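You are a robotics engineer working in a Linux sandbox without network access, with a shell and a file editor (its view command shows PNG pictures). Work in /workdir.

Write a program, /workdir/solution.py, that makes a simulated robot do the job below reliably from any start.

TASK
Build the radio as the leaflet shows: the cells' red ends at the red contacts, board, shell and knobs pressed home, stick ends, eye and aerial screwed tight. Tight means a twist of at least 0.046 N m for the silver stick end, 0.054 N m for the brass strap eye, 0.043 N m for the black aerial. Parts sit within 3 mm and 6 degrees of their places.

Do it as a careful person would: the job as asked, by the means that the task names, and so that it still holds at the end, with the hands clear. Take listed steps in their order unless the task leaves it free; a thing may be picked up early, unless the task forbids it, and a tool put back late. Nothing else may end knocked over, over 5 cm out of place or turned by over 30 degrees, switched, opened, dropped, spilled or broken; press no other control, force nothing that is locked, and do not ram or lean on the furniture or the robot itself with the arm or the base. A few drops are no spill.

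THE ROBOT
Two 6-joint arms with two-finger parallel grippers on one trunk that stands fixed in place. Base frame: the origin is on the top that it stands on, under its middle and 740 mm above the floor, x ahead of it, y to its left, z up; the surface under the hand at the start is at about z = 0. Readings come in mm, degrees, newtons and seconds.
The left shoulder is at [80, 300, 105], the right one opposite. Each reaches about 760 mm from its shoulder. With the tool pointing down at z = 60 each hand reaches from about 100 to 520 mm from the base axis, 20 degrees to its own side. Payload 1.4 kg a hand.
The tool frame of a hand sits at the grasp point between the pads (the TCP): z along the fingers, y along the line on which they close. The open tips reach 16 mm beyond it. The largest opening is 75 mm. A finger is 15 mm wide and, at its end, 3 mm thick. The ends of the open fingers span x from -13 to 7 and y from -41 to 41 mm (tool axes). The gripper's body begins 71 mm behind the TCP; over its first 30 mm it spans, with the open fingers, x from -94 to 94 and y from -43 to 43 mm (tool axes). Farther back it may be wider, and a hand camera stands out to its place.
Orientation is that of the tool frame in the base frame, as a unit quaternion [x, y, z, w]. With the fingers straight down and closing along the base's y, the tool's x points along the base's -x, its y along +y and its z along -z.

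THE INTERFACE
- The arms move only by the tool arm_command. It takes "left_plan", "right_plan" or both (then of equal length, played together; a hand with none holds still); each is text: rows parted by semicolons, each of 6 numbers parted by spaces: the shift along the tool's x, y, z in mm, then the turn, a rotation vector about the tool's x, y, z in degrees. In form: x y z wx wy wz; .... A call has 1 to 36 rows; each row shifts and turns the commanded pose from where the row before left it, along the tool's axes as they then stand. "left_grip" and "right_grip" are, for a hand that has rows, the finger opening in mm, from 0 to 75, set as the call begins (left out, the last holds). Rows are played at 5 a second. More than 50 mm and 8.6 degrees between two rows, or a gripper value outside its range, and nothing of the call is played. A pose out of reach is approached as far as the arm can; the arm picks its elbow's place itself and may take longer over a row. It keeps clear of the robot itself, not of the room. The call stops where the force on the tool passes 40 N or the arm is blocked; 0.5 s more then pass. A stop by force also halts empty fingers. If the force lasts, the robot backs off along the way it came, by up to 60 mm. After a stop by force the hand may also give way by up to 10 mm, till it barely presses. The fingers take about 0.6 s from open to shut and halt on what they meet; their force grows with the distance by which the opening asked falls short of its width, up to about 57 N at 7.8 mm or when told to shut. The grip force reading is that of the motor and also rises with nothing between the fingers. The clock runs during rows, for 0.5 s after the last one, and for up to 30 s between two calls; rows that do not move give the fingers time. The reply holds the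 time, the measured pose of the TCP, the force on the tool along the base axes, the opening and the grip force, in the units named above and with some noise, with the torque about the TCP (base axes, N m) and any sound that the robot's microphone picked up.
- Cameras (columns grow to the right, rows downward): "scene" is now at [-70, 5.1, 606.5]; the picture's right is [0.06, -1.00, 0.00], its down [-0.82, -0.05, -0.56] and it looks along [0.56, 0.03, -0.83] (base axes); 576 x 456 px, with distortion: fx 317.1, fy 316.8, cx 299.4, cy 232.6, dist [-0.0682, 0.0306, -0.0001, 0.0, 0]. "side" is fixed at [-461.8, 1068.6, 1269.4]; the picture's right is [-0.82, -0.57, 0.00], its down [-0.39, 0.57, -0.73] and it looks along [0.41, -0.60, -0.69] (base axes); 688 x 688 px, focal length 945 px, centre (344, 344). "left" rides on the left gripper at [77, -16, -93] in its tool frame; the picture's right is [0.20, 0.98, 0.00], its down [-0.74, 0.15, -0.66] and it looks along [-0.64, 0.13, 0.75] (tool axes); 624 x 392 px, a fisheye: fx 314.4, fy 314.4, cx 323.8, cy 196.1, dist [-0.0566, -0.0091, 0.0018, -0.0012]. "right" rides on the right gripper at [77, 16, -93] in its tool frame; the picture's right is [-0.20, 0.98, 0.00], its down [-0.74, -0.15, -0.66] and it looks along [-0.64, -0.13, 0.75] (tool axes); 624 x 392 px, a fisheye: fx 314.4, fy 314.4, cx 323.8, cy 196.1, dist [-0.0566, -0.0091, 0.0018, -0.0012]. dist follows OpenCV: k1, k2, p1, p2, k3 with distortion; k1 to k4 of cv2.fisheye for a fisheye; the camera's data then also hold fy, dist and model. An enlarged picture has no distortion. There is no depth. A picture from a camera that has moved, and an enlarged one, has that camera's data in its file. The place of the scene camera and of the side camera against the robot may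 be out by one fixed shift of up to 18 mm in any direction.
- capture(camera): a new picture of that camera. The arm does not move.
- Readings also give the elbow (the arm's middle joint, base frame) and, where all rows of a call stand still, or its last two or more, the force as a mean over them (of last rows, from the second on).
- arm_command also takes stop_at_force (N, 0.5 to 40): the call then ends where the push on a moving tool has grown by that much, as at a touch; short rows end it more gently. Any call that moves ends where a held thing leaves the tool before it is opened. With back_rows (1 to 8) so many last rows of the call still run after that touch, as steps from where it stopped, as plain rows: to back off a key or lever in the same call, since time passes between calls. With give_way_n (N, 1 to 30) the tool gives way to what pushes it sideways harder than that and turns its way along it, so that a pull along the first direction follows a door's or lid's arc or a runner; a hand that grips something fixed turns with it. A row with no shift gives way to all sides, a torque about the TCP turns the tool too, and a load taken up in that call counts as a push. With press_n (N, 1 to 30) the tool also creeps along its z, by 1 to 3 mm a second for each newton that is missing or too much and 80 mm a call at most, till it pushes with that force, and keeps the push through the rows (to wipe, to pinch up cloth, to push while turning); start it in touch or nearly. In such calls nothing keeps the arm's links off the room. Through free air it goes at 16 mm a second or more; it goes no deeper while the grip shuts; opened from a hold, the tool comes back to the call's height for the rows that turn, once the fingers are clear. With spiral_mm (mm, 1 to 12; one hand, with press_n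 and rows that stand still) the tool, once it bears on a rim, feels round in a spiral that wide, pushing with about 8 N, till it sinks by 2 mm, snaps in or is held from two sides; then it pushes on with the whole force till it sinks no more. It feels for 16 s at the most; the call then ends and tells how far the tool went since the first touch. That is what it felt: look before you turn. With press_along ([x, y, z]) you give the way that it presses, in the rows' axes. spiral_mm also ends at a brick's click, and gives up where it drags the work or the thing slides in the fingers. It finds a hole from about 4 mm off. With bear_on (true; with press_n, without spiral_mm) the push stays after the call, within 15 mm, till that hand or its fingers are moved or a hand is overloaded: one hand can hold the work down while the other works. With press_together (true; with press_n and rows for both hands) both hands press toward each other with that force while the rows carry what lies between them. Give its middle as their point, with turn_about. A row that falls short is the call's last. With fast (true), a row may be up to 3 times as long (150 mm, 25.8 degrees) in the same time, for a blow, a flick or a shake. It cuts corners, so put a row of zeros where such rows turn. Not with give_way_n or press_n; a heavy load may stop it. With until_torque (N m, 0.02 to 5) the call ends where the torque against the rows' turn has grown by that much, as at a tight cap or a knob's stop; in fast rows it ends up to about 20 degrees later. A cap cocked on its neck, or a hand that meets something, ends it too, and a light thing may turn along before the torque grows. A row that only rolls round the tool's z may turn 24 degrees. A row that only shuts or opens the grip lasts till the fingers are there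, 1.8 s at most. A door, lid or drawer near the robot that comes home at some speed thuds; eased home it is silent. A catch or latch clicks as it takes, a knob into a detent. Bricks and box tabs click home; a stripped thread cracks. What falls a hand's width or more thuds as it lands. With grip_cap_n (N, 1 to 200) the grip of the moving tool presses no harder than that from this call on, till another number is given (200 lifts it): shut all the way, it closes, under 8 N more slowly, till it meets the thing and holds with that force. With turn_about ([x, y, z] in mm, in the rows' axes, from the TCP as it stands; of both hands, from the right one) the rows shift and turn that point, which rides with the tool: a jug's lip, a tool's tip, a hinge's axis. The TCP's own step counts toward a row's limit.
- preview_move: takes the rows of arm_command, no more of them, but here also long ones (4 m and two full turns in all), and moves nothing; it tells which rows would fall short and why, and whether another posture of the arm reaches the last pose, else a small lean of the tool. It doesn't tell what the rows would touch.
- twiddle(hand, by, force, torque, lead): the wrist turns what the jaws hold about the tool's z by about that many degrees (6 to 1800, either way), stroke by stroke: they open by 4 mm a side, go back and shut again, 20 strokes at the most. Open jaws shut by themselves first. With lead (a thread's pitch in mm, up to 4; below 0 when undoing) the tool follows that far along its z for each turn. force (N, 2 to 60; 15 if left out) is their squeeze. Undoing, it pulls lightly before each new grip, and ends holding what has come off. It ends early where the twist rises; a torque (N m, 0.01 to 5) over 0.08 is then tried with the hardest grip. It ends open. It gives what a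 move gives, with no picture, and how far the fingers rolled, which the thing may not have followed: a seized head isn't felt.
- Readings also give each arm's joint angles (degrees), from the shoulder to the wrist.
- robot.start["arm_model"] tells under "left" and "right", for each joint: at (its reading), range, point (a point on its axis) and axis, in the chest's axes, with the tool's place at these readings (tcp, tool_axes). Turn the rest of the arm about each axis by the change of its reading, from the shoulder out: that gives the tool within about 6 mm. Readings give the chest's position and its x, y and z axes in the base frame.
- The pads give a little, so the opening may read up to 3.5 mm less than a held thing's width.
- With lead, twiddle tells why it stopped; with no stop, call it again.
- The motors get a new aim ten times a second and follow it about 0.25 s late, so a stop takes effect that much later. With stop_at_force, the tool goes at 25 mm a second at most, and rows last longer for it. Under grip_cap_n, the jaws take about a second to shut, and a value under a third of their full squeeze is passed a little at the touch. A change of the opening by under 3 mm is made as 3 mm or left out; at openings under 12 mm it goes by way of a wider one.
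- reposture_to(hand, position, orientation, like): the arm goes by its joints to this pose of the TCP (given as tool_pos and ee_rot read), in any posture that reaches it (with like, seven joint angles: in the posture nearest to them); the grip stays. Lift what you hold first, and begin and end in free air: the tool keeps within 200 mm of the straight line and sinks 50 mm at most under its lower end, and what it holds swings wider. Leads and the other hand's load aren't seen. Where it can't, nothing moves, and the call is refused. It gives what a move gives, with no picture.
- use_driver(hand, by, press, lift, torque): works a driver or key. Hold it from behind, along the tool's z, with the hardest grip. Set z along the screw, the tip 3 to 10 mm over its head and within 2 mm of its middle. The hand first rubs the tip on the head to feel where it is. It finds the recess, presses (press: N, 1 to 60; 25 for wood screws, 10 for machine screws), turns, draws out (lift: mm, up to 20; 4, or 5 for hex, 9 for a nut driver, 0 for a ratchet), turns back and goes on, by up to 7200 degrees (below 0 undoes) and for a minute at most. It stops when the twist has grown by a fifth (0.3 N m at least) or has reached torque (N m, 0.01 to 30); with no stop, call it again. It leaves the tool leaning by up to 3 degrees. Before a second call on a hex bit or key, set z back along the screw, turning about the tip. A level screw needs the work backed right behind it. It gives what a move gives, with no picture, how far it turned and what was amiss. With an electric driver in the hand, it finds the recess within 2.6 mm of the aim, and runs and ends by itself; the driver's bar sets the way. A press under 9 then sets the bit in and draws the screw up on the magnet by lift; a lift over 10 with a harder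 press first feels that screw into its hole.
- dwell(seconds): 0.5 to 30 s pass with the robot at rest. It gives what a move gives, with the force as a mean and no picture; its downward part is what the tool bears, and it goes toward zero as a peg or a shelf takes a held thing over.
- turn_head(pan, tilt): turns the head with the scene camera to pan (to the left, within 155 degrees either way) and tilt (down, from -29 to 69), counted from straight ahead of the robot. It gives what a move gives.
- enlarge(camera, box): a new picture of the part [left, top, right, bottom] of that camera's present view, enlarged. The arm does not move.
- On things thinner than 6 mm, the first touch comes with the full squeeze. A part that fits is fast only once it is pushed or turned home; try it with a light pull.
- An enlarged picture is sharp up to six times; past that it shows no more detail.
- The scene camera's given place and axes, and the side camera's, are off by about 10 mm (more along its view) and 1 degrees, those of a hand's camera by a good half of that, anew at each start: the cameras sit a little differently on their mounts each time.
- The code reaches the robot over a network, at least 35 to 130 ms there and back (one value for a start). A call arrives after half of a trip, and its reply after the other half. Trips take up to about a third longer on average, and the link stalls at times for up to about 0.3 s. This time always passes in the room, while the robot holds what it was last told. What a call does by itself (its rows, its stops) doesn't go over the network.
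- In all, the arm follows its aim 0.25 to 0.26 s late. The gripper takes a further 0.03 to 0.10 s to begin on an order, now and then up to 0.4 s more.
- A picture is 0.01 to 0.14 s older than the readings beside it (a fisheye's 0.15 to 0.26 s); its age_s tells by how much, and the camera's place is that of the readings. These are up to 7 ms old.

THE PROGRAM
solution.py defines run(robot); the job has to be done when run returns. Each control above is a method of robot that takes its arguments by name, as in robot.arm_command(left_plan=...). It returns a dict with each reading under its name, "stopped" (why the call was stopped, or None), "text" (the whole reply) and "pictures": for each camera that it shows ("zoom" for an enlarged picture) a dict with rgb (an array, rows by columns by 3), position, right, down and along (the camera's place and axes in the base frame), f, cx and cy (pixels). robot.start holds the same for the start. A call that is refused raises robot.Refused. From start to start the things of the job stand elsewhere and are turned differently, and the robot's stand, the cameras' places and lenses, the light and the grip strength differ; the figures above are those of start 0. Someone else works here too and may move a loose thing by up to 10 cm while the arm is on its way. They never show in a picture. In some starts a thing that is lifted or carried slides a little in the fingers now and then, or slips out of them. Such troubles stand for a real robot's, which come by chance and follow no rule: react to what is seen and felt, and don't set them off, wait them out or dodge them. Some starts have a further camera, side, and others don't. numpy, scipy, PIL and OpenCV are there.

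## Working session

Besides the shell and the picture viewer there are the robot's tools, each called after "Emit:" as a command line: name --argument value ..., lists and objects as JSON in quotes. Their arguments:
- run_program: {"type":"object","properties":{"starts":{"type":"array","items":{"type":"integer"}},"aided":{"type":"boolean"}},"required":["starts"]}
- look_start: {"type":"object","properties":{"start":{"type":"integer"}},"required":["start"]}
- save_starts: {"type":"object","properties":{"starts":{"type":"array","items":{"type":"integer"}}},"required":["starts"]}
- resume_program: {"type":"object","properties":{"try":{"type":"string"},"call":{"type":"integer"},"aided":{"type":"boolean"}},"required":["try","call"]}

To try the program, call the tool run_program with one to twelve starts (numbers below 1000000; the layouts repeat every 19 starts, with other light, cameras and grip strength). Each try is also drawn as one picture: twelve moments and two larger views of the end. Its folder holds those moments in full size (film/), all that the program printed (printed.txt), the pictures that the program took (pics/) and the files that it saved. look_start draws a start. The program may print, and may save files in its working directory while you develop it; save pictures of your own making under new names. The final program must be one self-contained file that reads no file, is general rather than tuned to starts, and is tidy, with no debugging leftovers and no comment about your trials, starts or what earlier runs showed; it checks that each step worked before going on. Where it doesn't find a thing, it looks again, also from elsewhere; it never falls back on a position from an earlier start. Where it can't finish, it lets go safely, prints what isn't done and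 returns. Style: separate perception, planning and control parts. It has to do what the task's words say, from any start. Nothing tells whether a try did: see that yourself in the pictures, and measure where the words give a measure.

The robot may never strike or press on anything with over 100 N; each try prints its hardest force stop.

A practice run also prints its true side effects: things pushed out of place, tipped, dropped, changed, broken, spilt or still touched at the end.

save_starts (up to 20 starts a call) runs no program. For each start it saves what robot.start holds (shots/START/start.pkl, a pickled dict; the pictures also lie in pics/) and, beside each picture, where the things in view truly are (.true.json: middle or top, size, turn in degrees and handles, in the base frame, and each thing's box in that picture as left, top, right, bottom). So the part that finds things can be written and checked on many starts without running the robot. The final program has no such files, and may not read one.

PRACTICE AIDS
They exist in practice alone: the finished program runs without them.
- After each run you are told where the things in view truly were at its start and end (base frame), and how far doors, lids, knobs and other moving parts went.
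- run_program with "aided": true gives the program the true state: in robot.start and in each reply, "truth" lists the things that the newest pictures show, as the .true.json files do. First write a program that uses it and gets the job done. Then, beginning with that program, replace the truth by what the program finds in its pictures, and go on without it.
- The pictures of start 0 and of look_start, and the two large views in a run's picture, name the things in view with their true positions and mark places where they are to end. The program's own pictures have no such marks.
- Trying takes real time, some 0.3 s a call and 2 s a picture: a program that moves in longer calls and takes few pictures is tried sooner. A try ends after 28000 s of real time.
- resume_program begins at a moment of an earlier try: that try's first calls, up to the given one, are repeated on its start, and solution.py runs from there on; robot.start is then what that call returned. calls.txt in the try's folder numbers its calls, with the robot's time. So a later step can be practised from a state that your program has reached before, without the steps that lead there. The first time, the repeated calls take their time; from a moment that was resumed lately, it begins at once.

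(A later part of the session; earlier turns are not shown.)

```bash
cd /workdir && cat src/f_find.py src/g_map.py
```

```text
# ======================================================================
# Perception: finding a part in a picture
# ======================================================================

# Each colour as log red/green, log blue/green, the spread of these, and its
# range of log brightness against the mat.
PAINTS = {
    'red': (1.00, -0.09, 0.28, -1.7, 1.0), 'orange': (0.58, -0.88, 0.22, -1.2, 1.0),
    'yellow': (0.15, -0.95, 0.22, -0.6, 1.5), 'brass': (0.10, -0.76, 0.25, -1.0, 1.2),
    'blue': (-0.66, 0.48, 0.25, -1.1, 1.0), 'purple': (0.50, 0.76, 0.25, -1.5, 1.0),
    'green': (-0.72, -0.38, 0.18, -1.2, 0.0), 'screen': (-0.13, -0.21, 0.18, -0.1, 1.5),
    'black': (-0.04, 0.00, 0.30, -4.0, -0.55), 'silver': (-0.03, -0.02, 0.19, -0.75, 1.5),
    'shell': (-0.04, 0.04, 0.2, -1.6, 0.1), 'white': (0.01, -0.01, 0.15, 0.0, 1.5), 'mat': (-0.37, -0.22, 0.14, -1.0, 1.0)}
EDGE_DIRECTIONS = 8


def hue_likeness(tones, colour):
    red, blue, spread = PAINTS[colour][:3]
    distance = (tones[..., 0] - tones[..., 1] - red) ** 2 + (tones[..., 2] - tones[..., 1] - blue) ** 2
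    return np.exp(-0.5 * (distance / spread ** 2) ** 2)


def mat_brightness(tones):
    """The log brightness that the mat has in this light, from the mat or else from the table."""
    tones = tones[::4, ::4].reshape(-1, 3)
    green = hue_likeness(tones, 'mat') > 0.5
    return np.median(tones[green, 1]) if green.mean() > 0.1 else np.percentile(tones[:, 1], 70) - 0.3


def likeness(tones, level, colour):
    """How well, from 0 to 1, these pixels show the colour."""
    low, high = PAINTS[colour][3:]
    brightness = tones[..., 1] - level
    return hue_likeness(tones, colour) * np.clip(0.5 + 3 * np.minimum(brightness - low, high - brightness), 0, 1)


def structure(tones):
    """The entries xx, yy, xy of the structure tensor of each pixel."""
    gx, gy = cv2.Sobel(tones, cv2.CV_32F, 1, 0) / 8, cv2.Sobel(tones, cv2.CV_32F, 0, 1) / 8
    return (gx * gx).sum(axis=2), (gy * gy).sum(axis=2), (gx * gy).sum(axis=2)


def silhouettes(picture, things, margin):
    """The pixels within a margin of the things, given as (shape, pose), that stand before the camera."""
    mask = np.zeros(picture.rgb.shape[:2], np.uint8)
    for shape, T in things:
        for corners in (apply(T, solid) for solid in shape.solids):
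            if (apply(inverse(picture.T), corners)[:, 2] > 20).all():
                cv2.fillConvexPoly(mask, cv2.convexHull(picture.project(corners).astype(np.int32)), 1)
    return cv2.dilate(mask, np.ones((2 * int(margin) + 1,) * 2)) > 0


def colour_patches(picture, kind, known):
    """Pixels and strengths of the patches with corners that have the colours and the size of this kind.

    What the known things cover counts far less.
    """
    scale = picture.scale(picture.at_height(picture.size / 2, MAT_TOP))
    size = 0.35 * kind.holds[0].width * scale
    fresh = np.where(silhouettes(picture, known, 3 * scale), 0.05, 1).astype(np.float32)
    xx, yy, xy = (cv2.GaussianBlur(fresh * entry / (1 + 20 * np.abs(entry)), (0, 0), size) for entry in structure(picture.tones))
    corners, level = size * (xx + yy - np.hypot(xx - yy, 2 * xy)), mat_brightness(picture.tones)
    coloured = np.mean([cv2.GaussianBlur(fresh * likeness(picture.tones, level, colour), (0, 0), size) ** 0.5
                        for colour in set(kind.shape.paints)], axis=0)
    strength = coloured * corners / (corners + 0.02)
    peaks = (strength == cv2.dilate(strength, np.ones((2 * int(size) + 1,) * 2))) & (strength > 0.01)
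    return np.argwhere(peaks)[:, ::-1], strength[peaks]


def visible_spots(picture, shape, T, hiders=()):
    """Pixels, colours and weights of the painted spots that the picture can show; silver may mirror the ground."""
    eye = apply(inverse(T), picture.eye)
    points, normals = shape.spots[:, :3], shape.spots[:, 3:]
    pixels, sight = picture.project(apply(T, points)), unit(eye - points)
    facing = (sight * normals).sum(axis=1)
    mirrored = (shape.paints == 'silver') & ((2 * facing[:, None] * normals - sight) @ T[2, :3] < -0.3)
    keep = np.flatnonzero((facing > 0.25) & ~mirrored & picture.contains(pixels, 2))
    keep = keep[~shape.hides(points[keep], eye)]
    keep = keep[~hidden(apply(T, points[keep]), picture.eye, hiders)]
    _, group, counts = np.unique(shape.paints[keep], return_inverse=True, return_counts=True)
    weights = counts[group] ** -0.5
    return pixels[keep], shape.paints[keep], weights / max(weights.sum(), 1e-9)


def colour_agreement(picture, shape, T, hiders=()):
    pixels, colours, weights = visible_spots(picture, shape, T, hiders)
    tones, level = picture.sample(picture.tones, pixels), mat_brightness(picture.tones)
    return sum(likeness(tones[colours == c], level, c) @ weights[colours == c] for c in set(colours))


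class Matcher:
    """Slides the looks of a shape over a coarse cut-out of a picture, but not over other things, given as (shape, pose)."""

    RADIUS = 24  # pixels that the shape's radius takes in the cut-out

    def __init__(self, picture, shape, centre, radius, reach, others=()):
        self.picture, self.shape, self.colours = picture, shape, sorted(set(shape.paints))
        scale = picture.scale(centre)
        self.zoom = min(1.0, self.RADIUS / (radius * scale))
        self.reach = int(np.ceil(reach * scale * self.zoom))
        half = int(1.7 * radius * scale * self.zoom) + self.reach
        self.origin = picture.project(centre) - half / self.zoom
        smooth = cv2.GaussianBlur(picture.tones, (0, 0), 0.4 / self.zoom)
        to_cut = self.zoom * np.c_[np.eye(2), -self.origin]
        tones = cv2.warpAffine(smooth, to_cut, (2 * half + 1,) * 2, borderMode=cv2.BORDER_REPLICATE)
        xx, yy, xy = structure(tones)
        direction, strength = np.arctan2(2 * xy, xx - yy) / 2, (xx + yy) / (xx + yy + 0.05 ** 2)
        layers = [cv2.GaussianBlur(strength * np.cos(direction - np.pi * k / EDGE_DIRECTIONS) ** 8, (0, 0), 0.8)
                  for k in range(EDGE_DIRECTIONS)]
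        level = mat_brightness(picture.tones)
        layers += [likeness(tones, level, colour) for colour in self.colours]
        covered = cv2.warpAffine(silhouettes(picture, others, 0).astype(np.float32), to_cut, tones.shape[:2])
        self.windows = np.lib.stride_tricks.sliding_window_view(
            np.array(layers, np.float32) * (1 - 0.7 * covered), (2 * self.reach + 1,) * 2, axis=(1, 2))

    def _votes(self, layers, pixels):
        cells = np.round((pixels - self.origin) * self.zoom).astype(int) - self.reach
        columns, rows = np.clip(cells, 0, self.windows.shape[1] - 1).T
        return self.windows[layers, rows, columns]

    def slide(self, T, middle, hiders=()):
        """The best score of the shape so turned, and its pose there, at the same height."""
        outline = Outline(self.picture, self.shape, T, hiders, limit=80)
        if len(outline.points) < 10:
            return 0.0, T
        directions = np.arctan2(outline.normals[:, 1], outline.normals[:, 0]) * EDGE_DIRECTIONS / np.pi
        scores = self._votes(np.round(directions).astype(int) % EDGE_DIRECTIONS, outline.pixels).mean(axis=0)
        pixels, colours, weights = visible_spots(self.picture, self.shape, T, hiders)
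        if len(pixels):
            layers = EDGE_DIRECTIONS + np.searchsorted(self.colours, colours)
            scores = scores + 0.4 * np.tensordot(weights, self._votes(layers, pixels), 1)
        row, column = np.unravel_index(scores.argmax(), scores.shape)
        centre = apply(T, middle)
        pixel = self.picture.project(centre) + (np.array([column, row]) - self.reach) / self.zoom
        return scores.max(), shifted(T, self.picture.at_height(pixel, centre[2]) - centre)


def narrowing(reach):
    """Search reaches that halve down to about a millimetre."""
    return np.geomspace(max(reach, 2.0), 1.0, max(2, round(np.log2(reach)) + 1))


def resting_turns(kind, uphill, step=8.0):
    """All the ways in which a part of this kind can lie level, or stand leaning where the ground has a step."""
    for up in kind.rests:
        period = 360 if abs(up[2]) < 0.5 else 360 / kind.symmetry if kind.symmetry else step
        for yaw in np.linspace(0, period, round(period / step), endpoint=False):
            yield rot_z(yaw) @ turn_onto(up, Z)
            if up is kind.rests[0] and norm(uphill) > 0.5 and kind.radius > 15:
                yield turn(13 * np.cross(unit(uphill), Z)) @ rot_z(yaw) @ turn_onto(up, Z)


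def standing(kind, R, spot):
    """The pose of a part, so turned, whose middle is over a spot of the ground."""
    return pose(spot - ((kind.corners - kind.middle) @ R[2]).min() * Z - R @ kind.middle, R)


def underside(shape, T):
    """Points along the edges and the lowest lines of a shape at pose T."""
    centres, axes, radii = shape.rounds[:, :3], shape.rounds[:, 3:6], shape.rounds[:, 6:7]
    lowest = centres - radii * unit(T[2, :3] - axes * (axes @ T[2, :3])[:, None])
    return apply(T, np.vstack([shape.edges[:, :3], lowest]))


def same_look(kind, A, B, shift=4.0, angle=20.0):
    """Do two poses of a part come to the same, as far as its symmetry lets one tell?"""
    if norm(apply(A, kind.middle) - apply(B, kind.middle)) > shift:
        return False
    return norm(step_between(A, nearest_twin(kind.symmetry, B, A))[3:]) < angle


def nearest_twin(symmetry, T, like):
    """Among the poses that this symmetry makes the same as T, the one that is turned most like the other."""
    D = T[:3, :3].T @ like[:3, :3]
    spin = np.degrees(np.arctan2(D[1, 0] - D[0, 1], D[0, 0] + D[1, 1]))
    if symmetry:
        spin = round(spin * symmetry / 360) * 360 / symmetry
    return T @ pose(R=rot_z(spin))


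@dataclass
class Sighting:
    T: np.ndarray
    score: float  # from 0 to 1, by edges and colours


def end_for_end(kind, T):
    return T @ pose(2 * kind.middle, rot_x(180))


def shows_other_end(picture, kind, T, hiders):
    """Has the end of a part that faces the camera a dark hole where it should be closed, or the other way round?"""
    facing = unit(apply(inverse(T), picture.eye) - kind.middle)[2]
    disc = kind.holds[0].width / 2 * np.vstack([share * circle(12) for share in np.linspace(0.1, 0.65, 6)])
    points = apply(T, disc + 2 * kind.middle * (facing > 0))
    if abs(facing) < 0.3 or hidden(points, picture.eye, hiders).mean() > 0.2:
        return False
    dark, bright = np.percentile(picture.sample(picture.tones, picture.project(points))[:, 1], (15, 85))
    return (bright - dark > 0.45) == (facing > 0)


def judge(picture, kind, fit, hiders=()):
    score = fit.support * (0.3 + 0.7 * colour_agreement(picture, kind.shape, fit.T, hiders))
    if kind is STICK_END and shows_other_end(picture, kind, fit.T, hiders):
        score *= 0.7
    return Sighting(fit.T, score if fit.length > kind.radius else 0.0)


def along_sight(picture, T, point, expected, tolerances, depth_error=np.inf):
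    """Slides a fitted part along the line of sight to one of its points, toward where that point is expected."""
    seen, weights = apply(T, point), np.power(tolerances, -2.0)
    ray = unit(seen - picture.eye)
    return shifted(T, ray * (weights * ray @ (expected - seen)) / (weights @ ray ** 2 + depth_error ** -2))


def fit_resting(picture, kind, T, ground, hiders=()):
    """Fits a part that rests on the ground, a height map: level if it can be, else leaning."""
    shape, reaches = kind.shape, narrowing(0.14 * kind.radius)

    def settled(T):
        points = underside(shape, T)
        return shifted(T, -Z * (points[:, 2] - ground.floor(points)).min())

    fit = fit_shape([picture], shape, T, belief(T, (10, 10, 1), 0.7, 15), [hiders], reaches)
    fit = leaning = fit_shape([picture], shape, fit.T, belief(T, (10, 10, 3), 0.7, 15), [hiders], reaches[-1:], T)
    for tolerance, reach in ((5, reaches), (2, reaches[-2:])):
        expected = settled(leaning.T)
        leaning = fit_shape([picture], shape, leaning.T, belief(expected, (10, 10, tolerance), 10, 15),
                            [hiders], reach, expected)
    uneven = np.ptp(ground.floor(underside(shape, leaning.T)[:, None] + 4 * circle(4))) > 1
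    if leaning.support > fit.support + (0.03 if uneven or kind is EYE else 0.08):
        fit = leaning
    sighting = judge(picture, kind, fit, hiders)
    expected, points = apply(settled(fit.T), kind.middle), underside(shape, settled(fit.T))
    perch = (ground.height(points, 0) - points[:, 2]).max() if ground.floor(expected) > MAT_TOP + 2 else 0
    sighting.T = along_sight(picture, fit.T, kind.middle, expected + perch / 2 * Z, (99, 99, 0.5 + perch / 2), kind.depth_error)
    return sighting


def locate(picture, kind, near, reach, ground, hiders, others, tries=6):
    """Looks for a resting part within reach of a point, however it may lie."""
    floor = ground.floor(near[None])[0]
    matcher = Matcher(picture, kind.shape, near, kind.radius, reach + 0.5 * kind.radius, others)
    matches = []
    for R in resting_turns(kind, np.minimum(ground.floor(near + kind.radius * circle(24)), MAT_TOP) @ circle(24) / 24):
        height = floor - ((kind.corners - kind.middle) @ R[2]).min()
        centre = picture.at_height(picture.project(near), height)
        matches.append(matcher.slide(pose(centre - R @ kind.middle, R), kind.middle, hiders))
    matches.sort(key=lambda match: -match[0])
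    starts = []
    for score, T in matches:
        if len(starts) < tries and score > 0.8 * matches[0][0] and not any(same_look(kind, T, S) for S in starts):
            starts.append(T)
    sightings = []
    for T in starts:
        centre = apply(T, kind.middle)
        lift = ground.floor(centre[None])[0] - floor
        T = shifted(T, picture.at_height(picture.project(centre), centre[2] + lift) - centre)
        sightings.append(fit_resting(picture, kind, T, ground, hiders))
    if kind is STICK_END:
        sightings.append(fit_resting(picture, kind, end_for_end(kind, best_of(sightings).T), ground, hiders))
    return best_of(sightings)


def share_in_view(picture, shape, T, hiders):
    return len(Outline(picture, shape, T, hiders).points) / max(len(Outline(picture, shape, T).points), 1)


def best_of(sightings):
    return max(sightings, key=lambda sighting: sighting.score)


def find_radio(picture, guess, reach, yaws, tilt):
    """Fits the back shell to a picture whose camera may be far from where it is thought to be."""
    matcher = Matcher(picture, BACK, guess[:3, 3], 75, reach)
    matches = sorted((matcher.slide(guess @ pose(R=rot_z(yaw)), 8 * Z, picture.hiders) for yaw in yaws), key=lambda m: -m[0])
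    fits = []
    for T, first in itertools.product([matches[0][1], guess, matches[1][1]], (6, 14)):
        fit = fit_shape([picture], BACK, T, belief(T, 20, tilt), [picture.hiders], narrowing(first))
        fits.append(fit_shape([picture], BACK, fit.T, belief(T, 40, 2 * tilt), [picture.hiders], (2, 1, 0.7)))
        if fits[-1].support > 0.68:
            break
    return max(fits, key=lambda fit: fit.support)


def find_leaflet(picture, guess):
    matcher = Matcher(picture, LEAFLET, apply(guess, (0, 80, 135)), 150, 180)
    starts = [matcher.slide(guess @ pose(R=rot_z(yaw)), (0, 80, 135))[1] for yaw in range(-15, 16, 3)]
    fits = [fit_shape([picture], LEAFLET, T, belief(T, (20, 20, 0.7), 0.2, 3), reaches=(14, 7, 4)) for T in starts]
    return max(fits, key=lambda fit: fit.support)


def find_fingers(pictures, openings):
    """Fits the fingers to pictures that are posed in the tool's frame, each with its own opening."""
    prior, first = belief(np.eye(4), 6, 0.6), finger_shape(openings[0])
    starts = [pose(shift) for shift in itertools.product((-7, 0, 7), (-6, 0, 6), (-7, 0, 7))]
    rough = [fit_shape(pictures[:1], first, T, prior, reaches=(4, 2), expected=np.eye(4)) for T in starts]
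    T = max(rough, key=lambda fit: fit.support).T
    return [fit_shape([picture], finger_shape(opening), T, prior, reaches=(2, 1, 0.7), expected=np.eye(4))
            for picture, opening in zip(pictures, openings)]


def fit_held(picture, kind, T, tolerances):
    """Fits a part between the fingers, where it is expected or else where it has slid or swung to.

    The tolerances tell how far the point at which it is held may have moved along the base's axes.
    """
    axes, hiders = picture.tool[:3, :3], [picture.hiders]
    held_at = apply(inverse(T) @ picture.tool, 12 * Z)

    def fitted(start, slide, swing, reaches):
        fit = fit_shape([picture], kind.shape, start, belief(T, (slide, 0.5, slide), (0.5, swing, 0.5), axes=axes),
                        hiders, reaches, T)
        return fit_shape([picture], kind.shape, fit.T, belief(T, slide + 2, (0.5, swing, 0.5), axes=axes),
                         hiders, (1, 0.8), T)

    firm = fitted(T, 0.8, 0.6, (3, 1.5))
    hinge = picture.tool @ pose(12 * Z)
    starts = [shifted(T, -drop * Z) for drop in (0, 5)]
    starts += [hinge @ pose(R=rot_y(swing)) @ inverse(hinge) @ T for swing in (-12, 12)]
    loose = max((fitted(start, 4, 10, (5, 2.5, 1.5)) for start in starts), key=lambda fit: fit.support)
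    sighting = judge(picture, kind, loose if loose.support > firm.support + 0.06 else firm, picture.hiders)
    sighting.T = along_sight(picture, sighting.T, held_at, hinge[:3, 3], tolerances)
    return sighting


def come_to_rest(kind, T, ground):
    """The pose into which a part that is let go at pose T will most likely settle."""
    upward = T[2, :3]
    choices = [Z, -Z, unit(upward * (1, 1, 0))] if not kind.spins else [side * axis for side in (1, -1) for axis in (X, Y, Z)]
    R = turn_onto(T[:3, :3] @ max(choices, key=lambda up: up @ upward), Z) @ T[:3, :3]
    centre = apply(T, kind.middle)
    return standing(kind, R, np.r_[centre[:2], ground.floor(centre)])


# ======================================================================
# Perception: what stands where
# ======================================================================

CLEARLY_SEEN, FOUND = 0.62, 0.38  # scores of a sighting


class HeightMap:
    """The height of whatever stands on the table, in cells of a millimetre."""

    ORIGIN, SIZE = np.array([-150, -700]), (1000, 1550)
    MARGINS = (1, 3, 6, 12, 18, 24)

    def __init__(self, things):
        """things lists (shape, pose) pairs."""
        self.heights = np.zeros(self.SIZE, np.float32)
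        solids = [apply(T, corners) for shape, T in things for corners in shape.solids]
        for corners in sorted(solids, key=lambda c: c[:, 2].max()):
            outline = cv2.convexHull(np.round(16 * (corners[:, :2] - self.ORIGIN)[:, ::-1]).astype(np.int32))
            cv2.fillConvexPoly(self.heights, outline, float(corners[:, 2].max()), shift=4)

    @staticmethod
    def _disc(radius):
        return cv2.getStructuringElement(cv2.MORPH_ELLIPSE, (2 * radius + 1,) * 2)

    def _widened(self):
        layers = [self.heights]
        for growth in np.diff(np.r_[0, self.MARGINS]):
            layers.append(cv2.dilate(layers[-1], self._disc(growth)))
        return np.array(layers[1:])

    def _narrowed(self):
        return cv2.erode(self.heights, self._disc(2))

    def _cells(self, points):
        return tuple(np.clip((points[..., k] - self.ORIGIN[k] + 0.5).astype(int), 0, self.SIZE[k] - 1) for k in (0, 1))

    def height(self, points, level):
        """The greatest height within the margin of this level around each point."""
        return self._widened[(np.minimum(level, len(self.MARGINS) - 1), *self._cells(points))]

    def floor(self, points):
        """The height of what is wide enough to carry a part at these points."""
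        return self._narrowed[self._cells(points)]


@dataclass(eq=False)
class Part:
    kind: Kind
    T: np.ndarray = None  # None while it is in a hand or its place is unknown
    seat: int = None      # which of its kind's seats it has been put on
    sure: bool = True     # false until a hand's camera has seen how it lies
    fast: bool = False    # it is on its seat, and pressed home or screwed tight if it has to be
    turned: float = 0.0   # degrees by which it has been screwed on

    def loosen(self):
        self.seat, self.fast, self.sure, self.turned = None, False, False, 0.0


class Bench:
    """The table with the arms, the radio, the leaflet and the parts."""

    def __init__(self, arms, radio):
        self.arms, self.radio = arms, radio
        self.leaflet = (leaflet_shape(760)[1], radio @ LEAFLET_PLACE)  # until it is found, wherever it might stand
        self.parts = [Part(kind) for kind in LEAFLET_ORDER for _ in kind.seats]
        self.misses = []     # (kind, point) wherever a close look has not found what was expected
        self.last_seen = []  # the point at which a part was last lost from sight, if any

    def seat_pose(self, kind, seat):
        return self.radio @ kind.seats[seat]

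    def placed(self, without=None):
        return [part for part in self.parts if part.T is not None and part is not without]

    def loose(self, kind):
        return [part for part in self.placed() if part.kind is kind and part.seat is None]

    def heights(self, without=None):
        fixed = [(MAT, self.radio), (BACK, self.radio), (WALLS, self.radio), (STAND, np.eye(4)), self.leaflet]
        return HeightMap(fixed + [(part.kind.shape, part.T) for part in self.placed(without)])

    def ground(self):
        """The heights of what a loose part can rest on."""
        seated = [(part.kind.shape, part.T) for part in self.placed() if part.seat is not None]
        return HeightMap([(MAT, self.radio), (BACK, self.radio)] + seated)

    def hiders(self, picture, point, radius, without=None):
        """What may stand between a picture's camera and a ball around this point."""
        def in_the_way(centre, size):
            sight = point - picture.eye
            along = np.clip((centre - picture.eye) @ sight / (sight @ sight), 0, 1)
            return norm(picture.eye + along * sight - centre) < size + radius
        things = [(part.kind.shape, part.T, 1.0) for part in self.placed(without)
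                  if in_the_way(apply(part.T, part.kind.middle), part.kind.radius)]
        if without is not BACK and in_the_way(self.radio[:3, 3], 120):
            things.append((BACK, self.radio, 1.0))
        return things + picture.hiders

    def on_table(self, points):
        """For each point: is it on the part of the table where loose things can lie?"""
        x, y = apply(inverse(self.radio), points)[..., :2].T
        return (np.abs(x) < 600) & (y < 330) & (points[..., 0] > 30)

    def likely_places(self, pictures, kind):
        """Points at which the pictures have a patch that could be a part of this kind, the most telling first."""
        known = [(BACK, self.radio), (JIG, self.radio), (STAND, np.eye(4)), self.leaflet]
        known += [(part.kind.shape, part.T) for part in self.placed()]
        places = []
        for picture in pictures:
            pixels, strengths = colour_patches(picture, kind, known + [hider[:2] for hider in picture.hiders])
            points = picture.at_height(pixels, MAT_TOP + 10)
            places += [place for place, fine in zip(zip(strengths, points), self.on_table(points)) if fine]
        chosen = []
        for _, point in sorted(places, key=lambda place: -place[0]):
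            if all(norm(point - other) > 0.7 * kind.radius for other in chosen):
                chosen.append(point)
        return chosen

    def sight(self, picture, part, near, reach):
        """The best reading of a picture as this part, resting within reach of a point."""
        kind, ground = part.kind, self.ground()
        hiders = self.hiders(picture, near, kind.radius, without=part)
        others = [(other.kind.shape, other.T) for other in self.placed(part)]
        sighting = locate(picture, kind, near, reach, ground, hiders, others)
        sighting.score *= min(1, share_in_view(picture, kind.shape, sighting.T, hiders) / 0.7)
        return sighting

    def confirm(self, view):
        """Forgets the places of those loose parts that are no longer seen there. view(point, radius) takes a picture."""
        for part in [part for part in self.placed() if part.seat is None]:
            kind, centre = part.kind, apply(part.T, part.kind.middle)
            picture = view(centre, 2 * kind.radius + 15)
            if share_in_view(picture, kind.shape, part.T, self.hiders(picture, centre, kind.radius, part)) > 0.5:
                sighting = self.sight(picture, part, centre, kind.radius / 2)
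                if sighting.score < FOUND:
                    part.T = None
                elif norm(apply(sighting.T, kind.middle) - centre) > 5:
                    part.T, part.sure = sighting.T, False

    def search(self, view, overviews):
        """Finds the parts whose places are unknown. view(point, radius) takes a closer picture."""
        tried = {}
        for count, least in ((2, CLEARLY_SEEN), (5, CLEARLY_SEEN), (8, FOUND)):
            for part in sorted(self.lost(), key=lambda part: SEARCH_ORDER.index(part.kind)):
                kind, best = part.kind, Sighting(None, least)
                for point in self.likely_places(overviews, kind)[:count]:
                    key = (kind, *np.round(point))
                    if key not in tried:
                        tried[key] = self.sight(view(point, 2 * kind.radius + 15), part, point, kind.radius / 2)
                    if tried[key].score > best.score and self.has_room(kind, tried[key].T):
                        best = tried[key]
                    if best.score > CLEARLY_SEEN:
                        break
                part.T, part.sure = best.T, False

    def lost(self):
        return [part for part in self.parts if part.T is None]

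    def miss(self, part):
        centre, part.T = apply(part.T, part.kind.middle), None
        self.misses.append((part.kind, centre))
        self.last_seen = [centre]

    def has_room(self, kind, T, without=None):
        """Can a part of this kind be at pose T, where no other is and where it has not been missed before?"""
        centre = apply(T, kind.middle)
        if any(missed is kind and norm(point - centre) < 12 for missed, point in self.misses):
            return False
        return all(part.kind.shape.distance(apply(inverse(part.T), centre[None]))[0] > 3 for part in self.placed(without))
```

```bash
cd /workdir && cat src/h_arms.py src/i_calibration.py src/m_rig.py
```

```text
# ======================================================================
# Arms: kinematics
#
# Joint angles q are turn, shoulder, elbow, wrist pitch, wrist yaw and
# roll. All functions here take whole arrays of postures or poses.
# ======================================================================

JOINT_RANGE = np.array([[-148, -88, 2, -88, 2, -118], [173, 118, 175, 88, 178, 118]], float)


def turns_about(axis, angles):
    """Rotation matrices about axis 0, 1 or 2."""
    a, b = (axis + 1) % 3, (axis + 2) % 3
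    R = np.zeros(np.shape(angles) + (3, 3))
    R[..., axis, axis] = 1
    R[..., a, a] = R[..., b, b] = np.cos(np.radians(angles))
    R[..., b, a] = np.sin(np.radians(angles))
    R[..., a, b] = -R[..., b, a]
    return R


def poses(positions, R):
    T = np.zeros(positions.shape[:-1] + (4, 4))
    T[..., :3, :3], T[..., :3, 3], T[..., 3, 3] = R, positions, 1
    return T


def joint_margin(q):
    """Degrees left to the nearest end of a joint's range; far below zero if out of reach."""
    return np.nan_to_num(np.minimum(q - JOINT_RANGE[0], JOINT_RANGE[1] - q).min(axis=-1), nan=-99)


class Arm:
    """An arm's links, with as much of its errors as is known."""

    SHOULDER, TCP = np.array([20.0, 0, 105]), np.array([-44.0, 0, -166.3])
    UPPER, FOREARM, BEND, WRIST = 264.0, 252.24, 13.76, 74.0
    MASSES = (1.3, 1.0, 0.5, 0.4, 0.7)  # kg, of the links after the shoulder

    def __init__(self, side, errors=np.zeros((4, 6))):
        self.side = side
        self.sign = 1 if side == 'right' else -1
        self.set_errors(errors)

    def set_errors(self, errors):
        """Rows: the joints' offsets, their sag per N m, the step of the camera's mount and that of the base."""
        self.offsets, self.softness, self.mount_step, base_step = errors
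        self.base, self.base_axes = np.array([60, -300 * self.sign, 0]) + base_step[:3], turn(base_step[3:])

    def chain(self, q):
        """The places of shoulder, elbow and the two wrist joints, the axes of all joints, and the tool's pose."""
        q = np.moveaxis(q + self.offsets, -1, 0)
        turned = self.base_axes @ turns_about(2, self.sign * q[0])
        shoulder = self.base + turned @ self.SHOULDER
        elbow = shoulder + self.UPPER * (turned @ turns_about(1, q[1]))[..., 2]
        wrist = elbow + self.FOREARM * (turned @ turns_about(1, q[1] + q[2] - self.BEND))[..., 2]
        pitched = turned @ turns_about(1, q[1] + q[2] + q[3] - 180)
        palm = wrist - self.WRIST * pitched[..., 2]
        yawed = pitched @ turns_about(0, self.sign * (90 - q[4]))
        rolled = yawed @ turns_about(2, -self.sign * q[5])
        axes = [self.sign * turned[..., 2]] + 3 * [turned[..., 1]] + [-self.sign * pitched[..., 0], -self.sign * yawed[..., 2]]
        return [shoulder, elbow, wrist, palm], axes, poses(palm + rolled @ self.TCP, rolled @ DOWN)

    def forward(self, q):
        return self.chain(q)[2]

    def levers(self, q, point):
        """For each joint, the shift of a point of the tool and the tool's turn that a degree of it makes."""
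        joints, axes, _ = self.chain(q)
        return np.c_[np.radians(np.cross(axes, point - np.array([self.base, *joints, joints[-1]]))), axes]

    def shape(self, q):
        """A rough hull of the arm in this posture."""
        joints, _, T = self.chain(q)
        ball = np.array(list(itertools.product((-1, 0, 1), repeat=3)), float)
        ends = [joint + 48 * unit(ball) for joint in joints]
        ends.append(apply(T, ball * (110, 50, 65) + (0, 0, -45)))
        hull = Shape()
        for link in itertools.pairwise(ends):
            hull.solid(np.vstack(link))
        return hull

    def backward(self, T):
        """The joint angles, elbow up, for these poses of the tool; NaN where the arm is too short."""
        R = self.base_axes.T @ T[..., :3, :3] @ DOWN
        palm = (T[..., :3, 3] - self.base) @ self.base_axes - R @ self.TCP
        swing = np.degrees(np.arctan2(palm[..., 1], palm[..., 0]))
        M = turns_about(2, -swing) @ R
        pitch = np.arctan2(M[..., 0, 2], M[..., 2, 2])
        out = np.hypot(palm[..., 0], palm[..., 1]) + self.WRIST * np.sin(pitch) - self.SHOULDER[0]
        up = palm[..., 2] + self.WRIST * np.cos(pitch) - self.SHOULDER[2]
        cosine = (out ** 2 + up ** 2 - self.UPPER ** 2 - self.FOREARM ** 2) / (2 * self.UPPER * self.FOREARM)
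        bend = np.arccos(np.where(np.abs(cosine) <= 1, cosine, np.nan))
        lift = np.arctan2(out, up) - np.arctan2(self.FOREARM * np.sin(bend), self.UPPER + self.FOREARM * np.cos(bend))
        lift, bend = np.degrees(lift), np.degrees(bend) + self.BEND
        yaw = 90 + self.sign * np.degrees(np.arcsin(np.clip(M[..., 1, 2], -1, 1)))
        roll = -self.sign * np.degrees(np.arctan2(M[..., 1, 0], M[..., 1, 1]))
        pitch = np.degrees(pitch) + 180 - lift - bend
        return np.stack([self.sign * swing, lift, bend, pitch, yaw, roll], axis=-1) - self.offsets

    def sag(self, q):
        """How far each joint gives under the arm's own weight."""
        (shoulder, elbow, wrist, palm), axes, T = self.chain(q)
        centres = [(shoulder + elbow) / 2, (elbow + wrist) / 2, wrist, palm, (T @ [-40, 0, -100, 1])[..., :3]]
        torques = [0 * palm[..., 0]]
        for k, joint in enumerate([shoulder, elbow, wrist, palm, palm]):
            lever = sum(mass * (centre - joint) for mass, centre in zip(self.MASSES[k:], centres[k:]))
            torques.append((axes[k + 1] * np.cross(lever, -9.81e-3 * Z)).sum(axis=-1))
        return self.softness * np.stack(torques, axis=-1)


# ======================================================================
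# Arms: correcting the readings by sight
# ======================================================================

def carried(T):
    """The matrix that turns a small step of a frame into the step of pose T, which rides on that frame."""
    back = T[:3, :3].T
    return np.block([[back, np.radians(back @ np.cross(np.eye(3), T[:3, 3]).T)], [np.zeros((3, 3)), back]])


class Calibration:
    """The errors of both arms and the place of the radio, estimated together from the hands' cameras."""

    USUAL_ERRORS = [(0, 0.2, 0, 0, 0, 0), (0, 0.04, 0.06, 0.34, 1.05, 0.2), (0, 0, 0, 0, 0, 0), (0, 0, -0.8, 0, -0.8, 0)]
    ERROR_SPREADS = [(0.7, 0.5, 0.7, 1.6, 1.8, 1.8), (0.01, 0.03, 0.06, 0.1, 0.25, 0.3), (6, 6, 6, 0.7, 0.7, 0.7),
                     (6, 4, 1.2, 0.3, 0.35, 0.01)]
    USUAL = np.r_[np.ravel(2 * USUAL_ERRORS), 0, 0, 0]
    SPREADS = np.r_[np.ravel(2 * ERROR_SPREADS), 25, 25, 2]
    UNEXPLAINED = np.diag(np.repeat((0.3, 0.07), 3) ** 2)

    def __init__(self, stated_mounts):
        """stated_mounts gives for each arm the pose of its camera in the tool's frame, as the robot tells it."""
        self.stated_mounts, self.arms = stated_mounts, list(stated_mounts)
        self.rough_radio = np.eye(4)
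        self.covariance = np.diag(self.SPREADS ** 2)
        self.views = []
        self._adopt(self.USUAL)

    def _places(self, arm):
        return 24 * self.arms.index(arm) + np.arange(24).reshape(4, 6)

    def _adopt(self, values):
        self.values = values
        for arm in self.arms:
            arm.set_errors(values[self._places(arm)])

    def mount(self, arm):
        return stepped(self.stated_mounts[arm], arm.mount_step)

    @property
    def radio(self):
        x, y, yaw = self.values[-3:]
        return self.rough_radio @ pose((x, y, 0), rot_z(yaw))

    def _expected(self, arm, read):
        """The camera's pose against the radio at these joint readings, or against the tool if there are none."""
        if read is None:
            return self.mount(arm)
        return inverse(self.radio) @ arm.forward(read + arm.sag(read)) @ self.mount(arm)

    def slopes(self, arm, read):
        """How the expected pose of the camera steps with each of the estimated values."""
        values, centre = self.values, self._expected(arm, read)
        slopes = np.zeros(centre.shape[:-2] + (6, len(values)))
        for k in [*self._places(arm).ravel(), -3, -2, -1]:
            self._adopt(values + 0.01 * np.eye(len(values))[k])
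            D = np.linalg.solve(centre, self._expected(arm, read))
            slopes[..., k] = np.concatenate([D[..., :3, 3], np.degrees(D[..., [2, 0, 1], [1, 2, 0]])], axis=-1) / 0.01
        self._adopt(values)
        return slopes

    def add_view(self, arm, read, camera, fit):
        """Takes in a fit of the radio, or of the fingers if read is None, made with the camera at this pose."""
        seen = inverse(fit.T) @ camera
        covariance = np.linalg.inv(fit.information + 1e-3 * np.eye(6))
        if read is None:
            covariance += np.diag([0.6, 0.2, 0.8, 0.2, 0.2, 0.3]) ** 2
        covariance = carried(seen) @ covariance @ carried(seen).T + self.UNEXPLAINED * (read is not None)
        self.views.append((arm, read, seen, np.linalg.inv(covariance)))
        slopes = [self.slopes(*view[:2]) for view in self.views]
        for _ in range(3):
            information, gradient = np.diag(self.SPREADS ** -2), (self.USUAL - self.values) / self.SPREADS ** 2
            for (arm, read, seen, weight), slope in zip(self.views, slopes):
                miss = step_between(self._expected(arm, read), seen)
                weight = weight / max(1, miss @ weight @ miss / 30) ** 0.5
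                information += slope.T @ weight @ slope
                gradient += slope.T @ weight @ miss
            self.covariance = np.linalg.inv(information)
            self._adopt(self.values + self.covariance @ gradient)

    def doubt(self, slopes):
        """How much a view with these slopes would tell."""
        spread = slopes @ self.covariance @ slopes.swapaxes(-1, -2) + self.UNEXPLAINED
        return np.linalg.slogdet(spread)[1] - np.linalg.slogdet(self.UNEXPLAINED)[1]


# ======================================================================
# Control: moves and pictures
# ======================================================================

FINE_JOINTS = [0, 1, 3, 5]  # turn, shoulder, wrist pitch and roll move the tool across, down, outward and round
STICTION = 0.35             # a joint cannot be made to move the tool by less than this


def plan_text(rows):
    return '; '.join(' '.join(f'{value:.3f}' for value in row) for row in rows)


def rows_along(start, path, pace, easing):
    """Rows from the start through a dense path of poses, each at most pace mm long, and ever shorter if easing."""
    rows, last = [], start
    for T, following in zip(path, [*path[1:], None]):
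        step = None if following is None else step_between(last, following)
        longest = min(pace, 1 + 0.4 * norm(path[-1][:3, 3] - last[:3, 3])) if easing else pace
        if step is None or norm(step[:3]) > longest or norm(step[3:]) > 8.3:
            for U in straight(last, T, 45)[1:] if norm(step_between(last, T)[3:]) > 8.5 else [T]:
                rows.append(step_between(last, U))
                last = U
    return rows


def zoom_box(lens, camera, point, radius):
    """The part of a camera's plain picture that holds a ball around a point."""
    centre = apply(inverse(camera), point)
    pixel, half = lens.pixels(centre)[0], radius * lens.focal[0] / norm(centre)
    pixel = np.clip(pixel, half / 2, lens.size - half / 2)
    return [int(v) for v in np.r_[np.maximum(pixel - half, 0), np.minimum(pixel + half, lens.size)]]


class Rig:
    """The robot, with its latest readings and what is known of its errors."""

    def __init__(self, robot):
        self.robot, self.readings = robot, robot.start
        self.heard = ''  # the sounds since this was last cleared
        pictures = robot.start['pictures']
        self.hands = {arm: Hand(self, arm, Lens(pictures[arm.side])) for arm in (Arm('left'), Arm('right'))}
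        self.calibration = Calibration({arm: inverse(hand.read_pose) @ camera_pose(pictures[arm.side])
                                        for arm, hand in self.hands.items()})
        self.scene_lens, self.scene_camera = Lens(pictures['scene']), camera_pose(pictures['scene'])

    def call(self, control, **arguments):
        try:
            reply = getattr(self.robot, control)(**arguments)
        except self.robot.Refused as refusal:
            raise Setback(f'{control} was refused: {refusal}') from refusal
        if 'left_tool_pos' in reply:
            self.readings = reply
        self.heard += ' '.join(line for line in reply['text'].splitlines() if 'heard' in line)
        return reply

    @property
    def snapped(self):
        return 'snap' in self.heard or 'click' in self.heard

    def scene_picture(self, point, radius):
        box = zoom_box(self.scene_lens, self.scene_camera, point, radius)
        arms = [(arm.shape(hand.joints), np.eye(4), 0.0) for arm, hand in self.hands.items()]
        return Picture(self.call('enlarge', camera='scene', box=box)['pictures']['zoom'], self.scene_camera, arms)

    def turn_head(self, pan, tilt):
        self.call('turn_head', pan=pan, tilt=tilt)
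        self.scene_camera = camera_pose(self.call('capture', camera='scene')['pictures']['scene'])


class Hand:
    """One arm with its gripper and camera. All poses given to it are true ones, not readings."""

    def __init__(self, rig, arm, lens):
        self.rig, self.arm, self.lens = rig, arm, lens
        self.ideal = Arm(arm.side)  # the arm as the robot's readings have it
        self.parked = False

    def reading(self, name):
        return self.rig.readings[f'{self.arm.side}_{name}']

    @property
    def read_pose(self):
        return pose(self.reading('tool_pos'), Rotation.from_quat(self.reading('ee_rot')).as_matrix())

    @property
    def joints(self):
        read = self.ideal.backward(self.read_pose)
        return read + self.arm.sag(read)

    @property
    def T(self):
        return self.arm.forward(self.joints)

    @property
    def width(self):
        return self.reading('width')

    def picture(self, point, radius):
        """An enlarged picture of a ball around a point; it also notes the joint readings and the tool's pose."""
        calibration = self.rig.calibration
        box = zoom_box(self.lens, self.T @ calibration.mount(self.arm), point, radius)
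        data = self.rig.call('enlarge', camera=self.arm.side, box=box)['pictures']['zoom']
        read = self.ideal.backward(camera_pose(data) @ inverse(calibration.stated_mounts[self.arm]))
        tool = self.arm.forward(read + self.arm.sag(read))
        picture = Picture(data, tool @ calibration.mount(self.arm), [(finger_shape(round(2 * self.width) / 2), tool, -0.4)])
        picture.read, picture.tool = read, tool
        return picture

    def commands(self, postures):
        """The poses to ask for, so that the arm comes to these postures."""
        return self.ideal.forward(postures - self.arm.sag(postures))

    def rows(self, stretches, pace, easing=False):
        """Rows along stretches of postures, with a halt after each."""
        rows, last = [], self.read_pose
        for postures in stretches:
            if not np.isfinite(postures).all():
                raise Setback('a pose is out of reach')
            path = self.commands(postures)
            rows += rows_along(last, path, pace, easing) + [np.zeros(6)]
            last = path[-1]
        return rows

    def play(self, rows, opening=None, **options):
        self.parked = False
        if opening is not None:
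            options[f'{self.arm.side}_grip'] = float(np.clip(opening, 0, 75))
        for first in range(0, len(rows), 36):
            reply = self.rig.call('arm_command', **{f'{self.arm.side}_plan': plan_text(rows[first:first + 36])}, **options)
            if reply['stopped'] or 'out of reach' in reply['text']:
                break
        return reply

    def follow(self, stretches, opening=None, pace=42.0):
        """A move through free air."""
        reply = self.play(self.rows(stretches, pace) + [np.zeros(6)], opening)
        miss = step_between(self.T, self.arm.forward(stretches[-1][-1]))
        if reply['stopped'] or norm(miss[:3]) > 15 or norm(miss[3:]) > 6:
            raise Setback(f'the {self.arm.side} arm stopped short: {reply["stopped"] or "out of reach"}')

    def line_to(self, T):
        return [self.arm.backward(straight(self.T, T, 0.5))]

    def go_straight(self, T, opening=None, pace=15.0):
        self.follow(self.line_to(T), opening, pace)

    def ease_to(self, T, opening=None):
        """Goes straight to T, slowly over the last millimetres. True if it met something."""
        return bool(self.play(self.rows(self.line_to(T), 5, easing=True), opening, stop_at_force=15)['stopped'])

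    def fine_moves(self, point, shift, spin=0.0):
        """Splits a small shift of a point of the tool, and a spin about the upright, among the fine joints.

        Returns each joint's share in mm, or in degrees for the roll, and the posture's change for a unit of each.
        """
        levers = self.arm.levers(self.joints, point)[FINE_JOINTS][:, [0, 1, 2, 5]]
        sizes = np.r_[norm(levers[:3, :3]), 1]
        shares = np.linalg.lstsq((levers / sizes[:, None]).T, np.r_[shift, spin], rcond=0.1)[0]
        return shares, np.eye(6)[FINE_JOINTS] / sizes[:, None]

    def creep(self, point, shares):
        """Makes these fine moves, urging each joint on until its friction has let it follow."""
        start, way = self.T, np.sign(shares) * (np.abs(shares) > STICTION)
        for _ in range(12):
            moved = self.T @ inverse(start)
            done, units = self.fine_moves(point, apply(moved, point) - point, heading(moved[:, 0]))
            left = (shares - done) * way
            way *= left > STICTION
            if not way.any():
                return
            q = self.joints
            row = step_between(*self.commands(np.array([q, q + (way * np.clip(left, 0.5, 3)) @ units])))
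            if self.play([row, np.zeros(6)])['stopped']:
                return

    def creep_to(self, T):
        point = self.T[:3, 3]
        self.creep(point, self.fine_moves(point, T[:3, 3] - point)[0] * (1, 1, 1, 0))

    def feel_along(self, postures, force):
        """Goes slowly through these postures until the tool is pushed back with this force. True if it met something."""
        path = [self.read_pose, *self.commands(postures)]
        if not np.isfinite(path).all():
            raise Setback('a pose is out of reach')
        rows = [step_between(A, B) for A, B in itertools.pairwise(path)]
        return bool(self.play(rows + [np.zeros(6)], stop_at_force=force)['stopped'])

    def feel_to(self, T, force):
        return self.feel_along(self.arm.backward(straight(self.T, T, 2.0)[1:]), force)

    def pushing(self, force):
        """The options of a move that pushes straight down with this force."""
        return {'press_n': force, 'press_along': [float(v) for v in -self.T[2, :3]]}

    def press(self, force, seconds, **options):
        """Pushes straight down, from a touch or nearly."""
        return self.play([np.zeros(6)] * round(5 * seconds), **self.pushing(force), **options)

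    def twist(self, postures, torque, **options):
        """Turns through these postures until it takes this torque. Returns the angle, and whether the torque came."""
        before = self.T
        rows = [step_between(A, B) for A, B in itertools.pairwise(self.commands(postures[::4]))]
        stopped = self.play(rows, until_torque=torque, **options)['stopped']
        return (heading(before[:, 1]) - heading(self.T[:, 1]) + 60) % 360 - 60, 'torque' in (stopped or '')

    def ease_off(self):
        """Takes back a push, so that the hand stays where it is when the fingers open."""
        self.press(1.5, 1.2)

    def grip(self, opening, **options):
        return self.play([np.zeros(6)], opening, **options)
```

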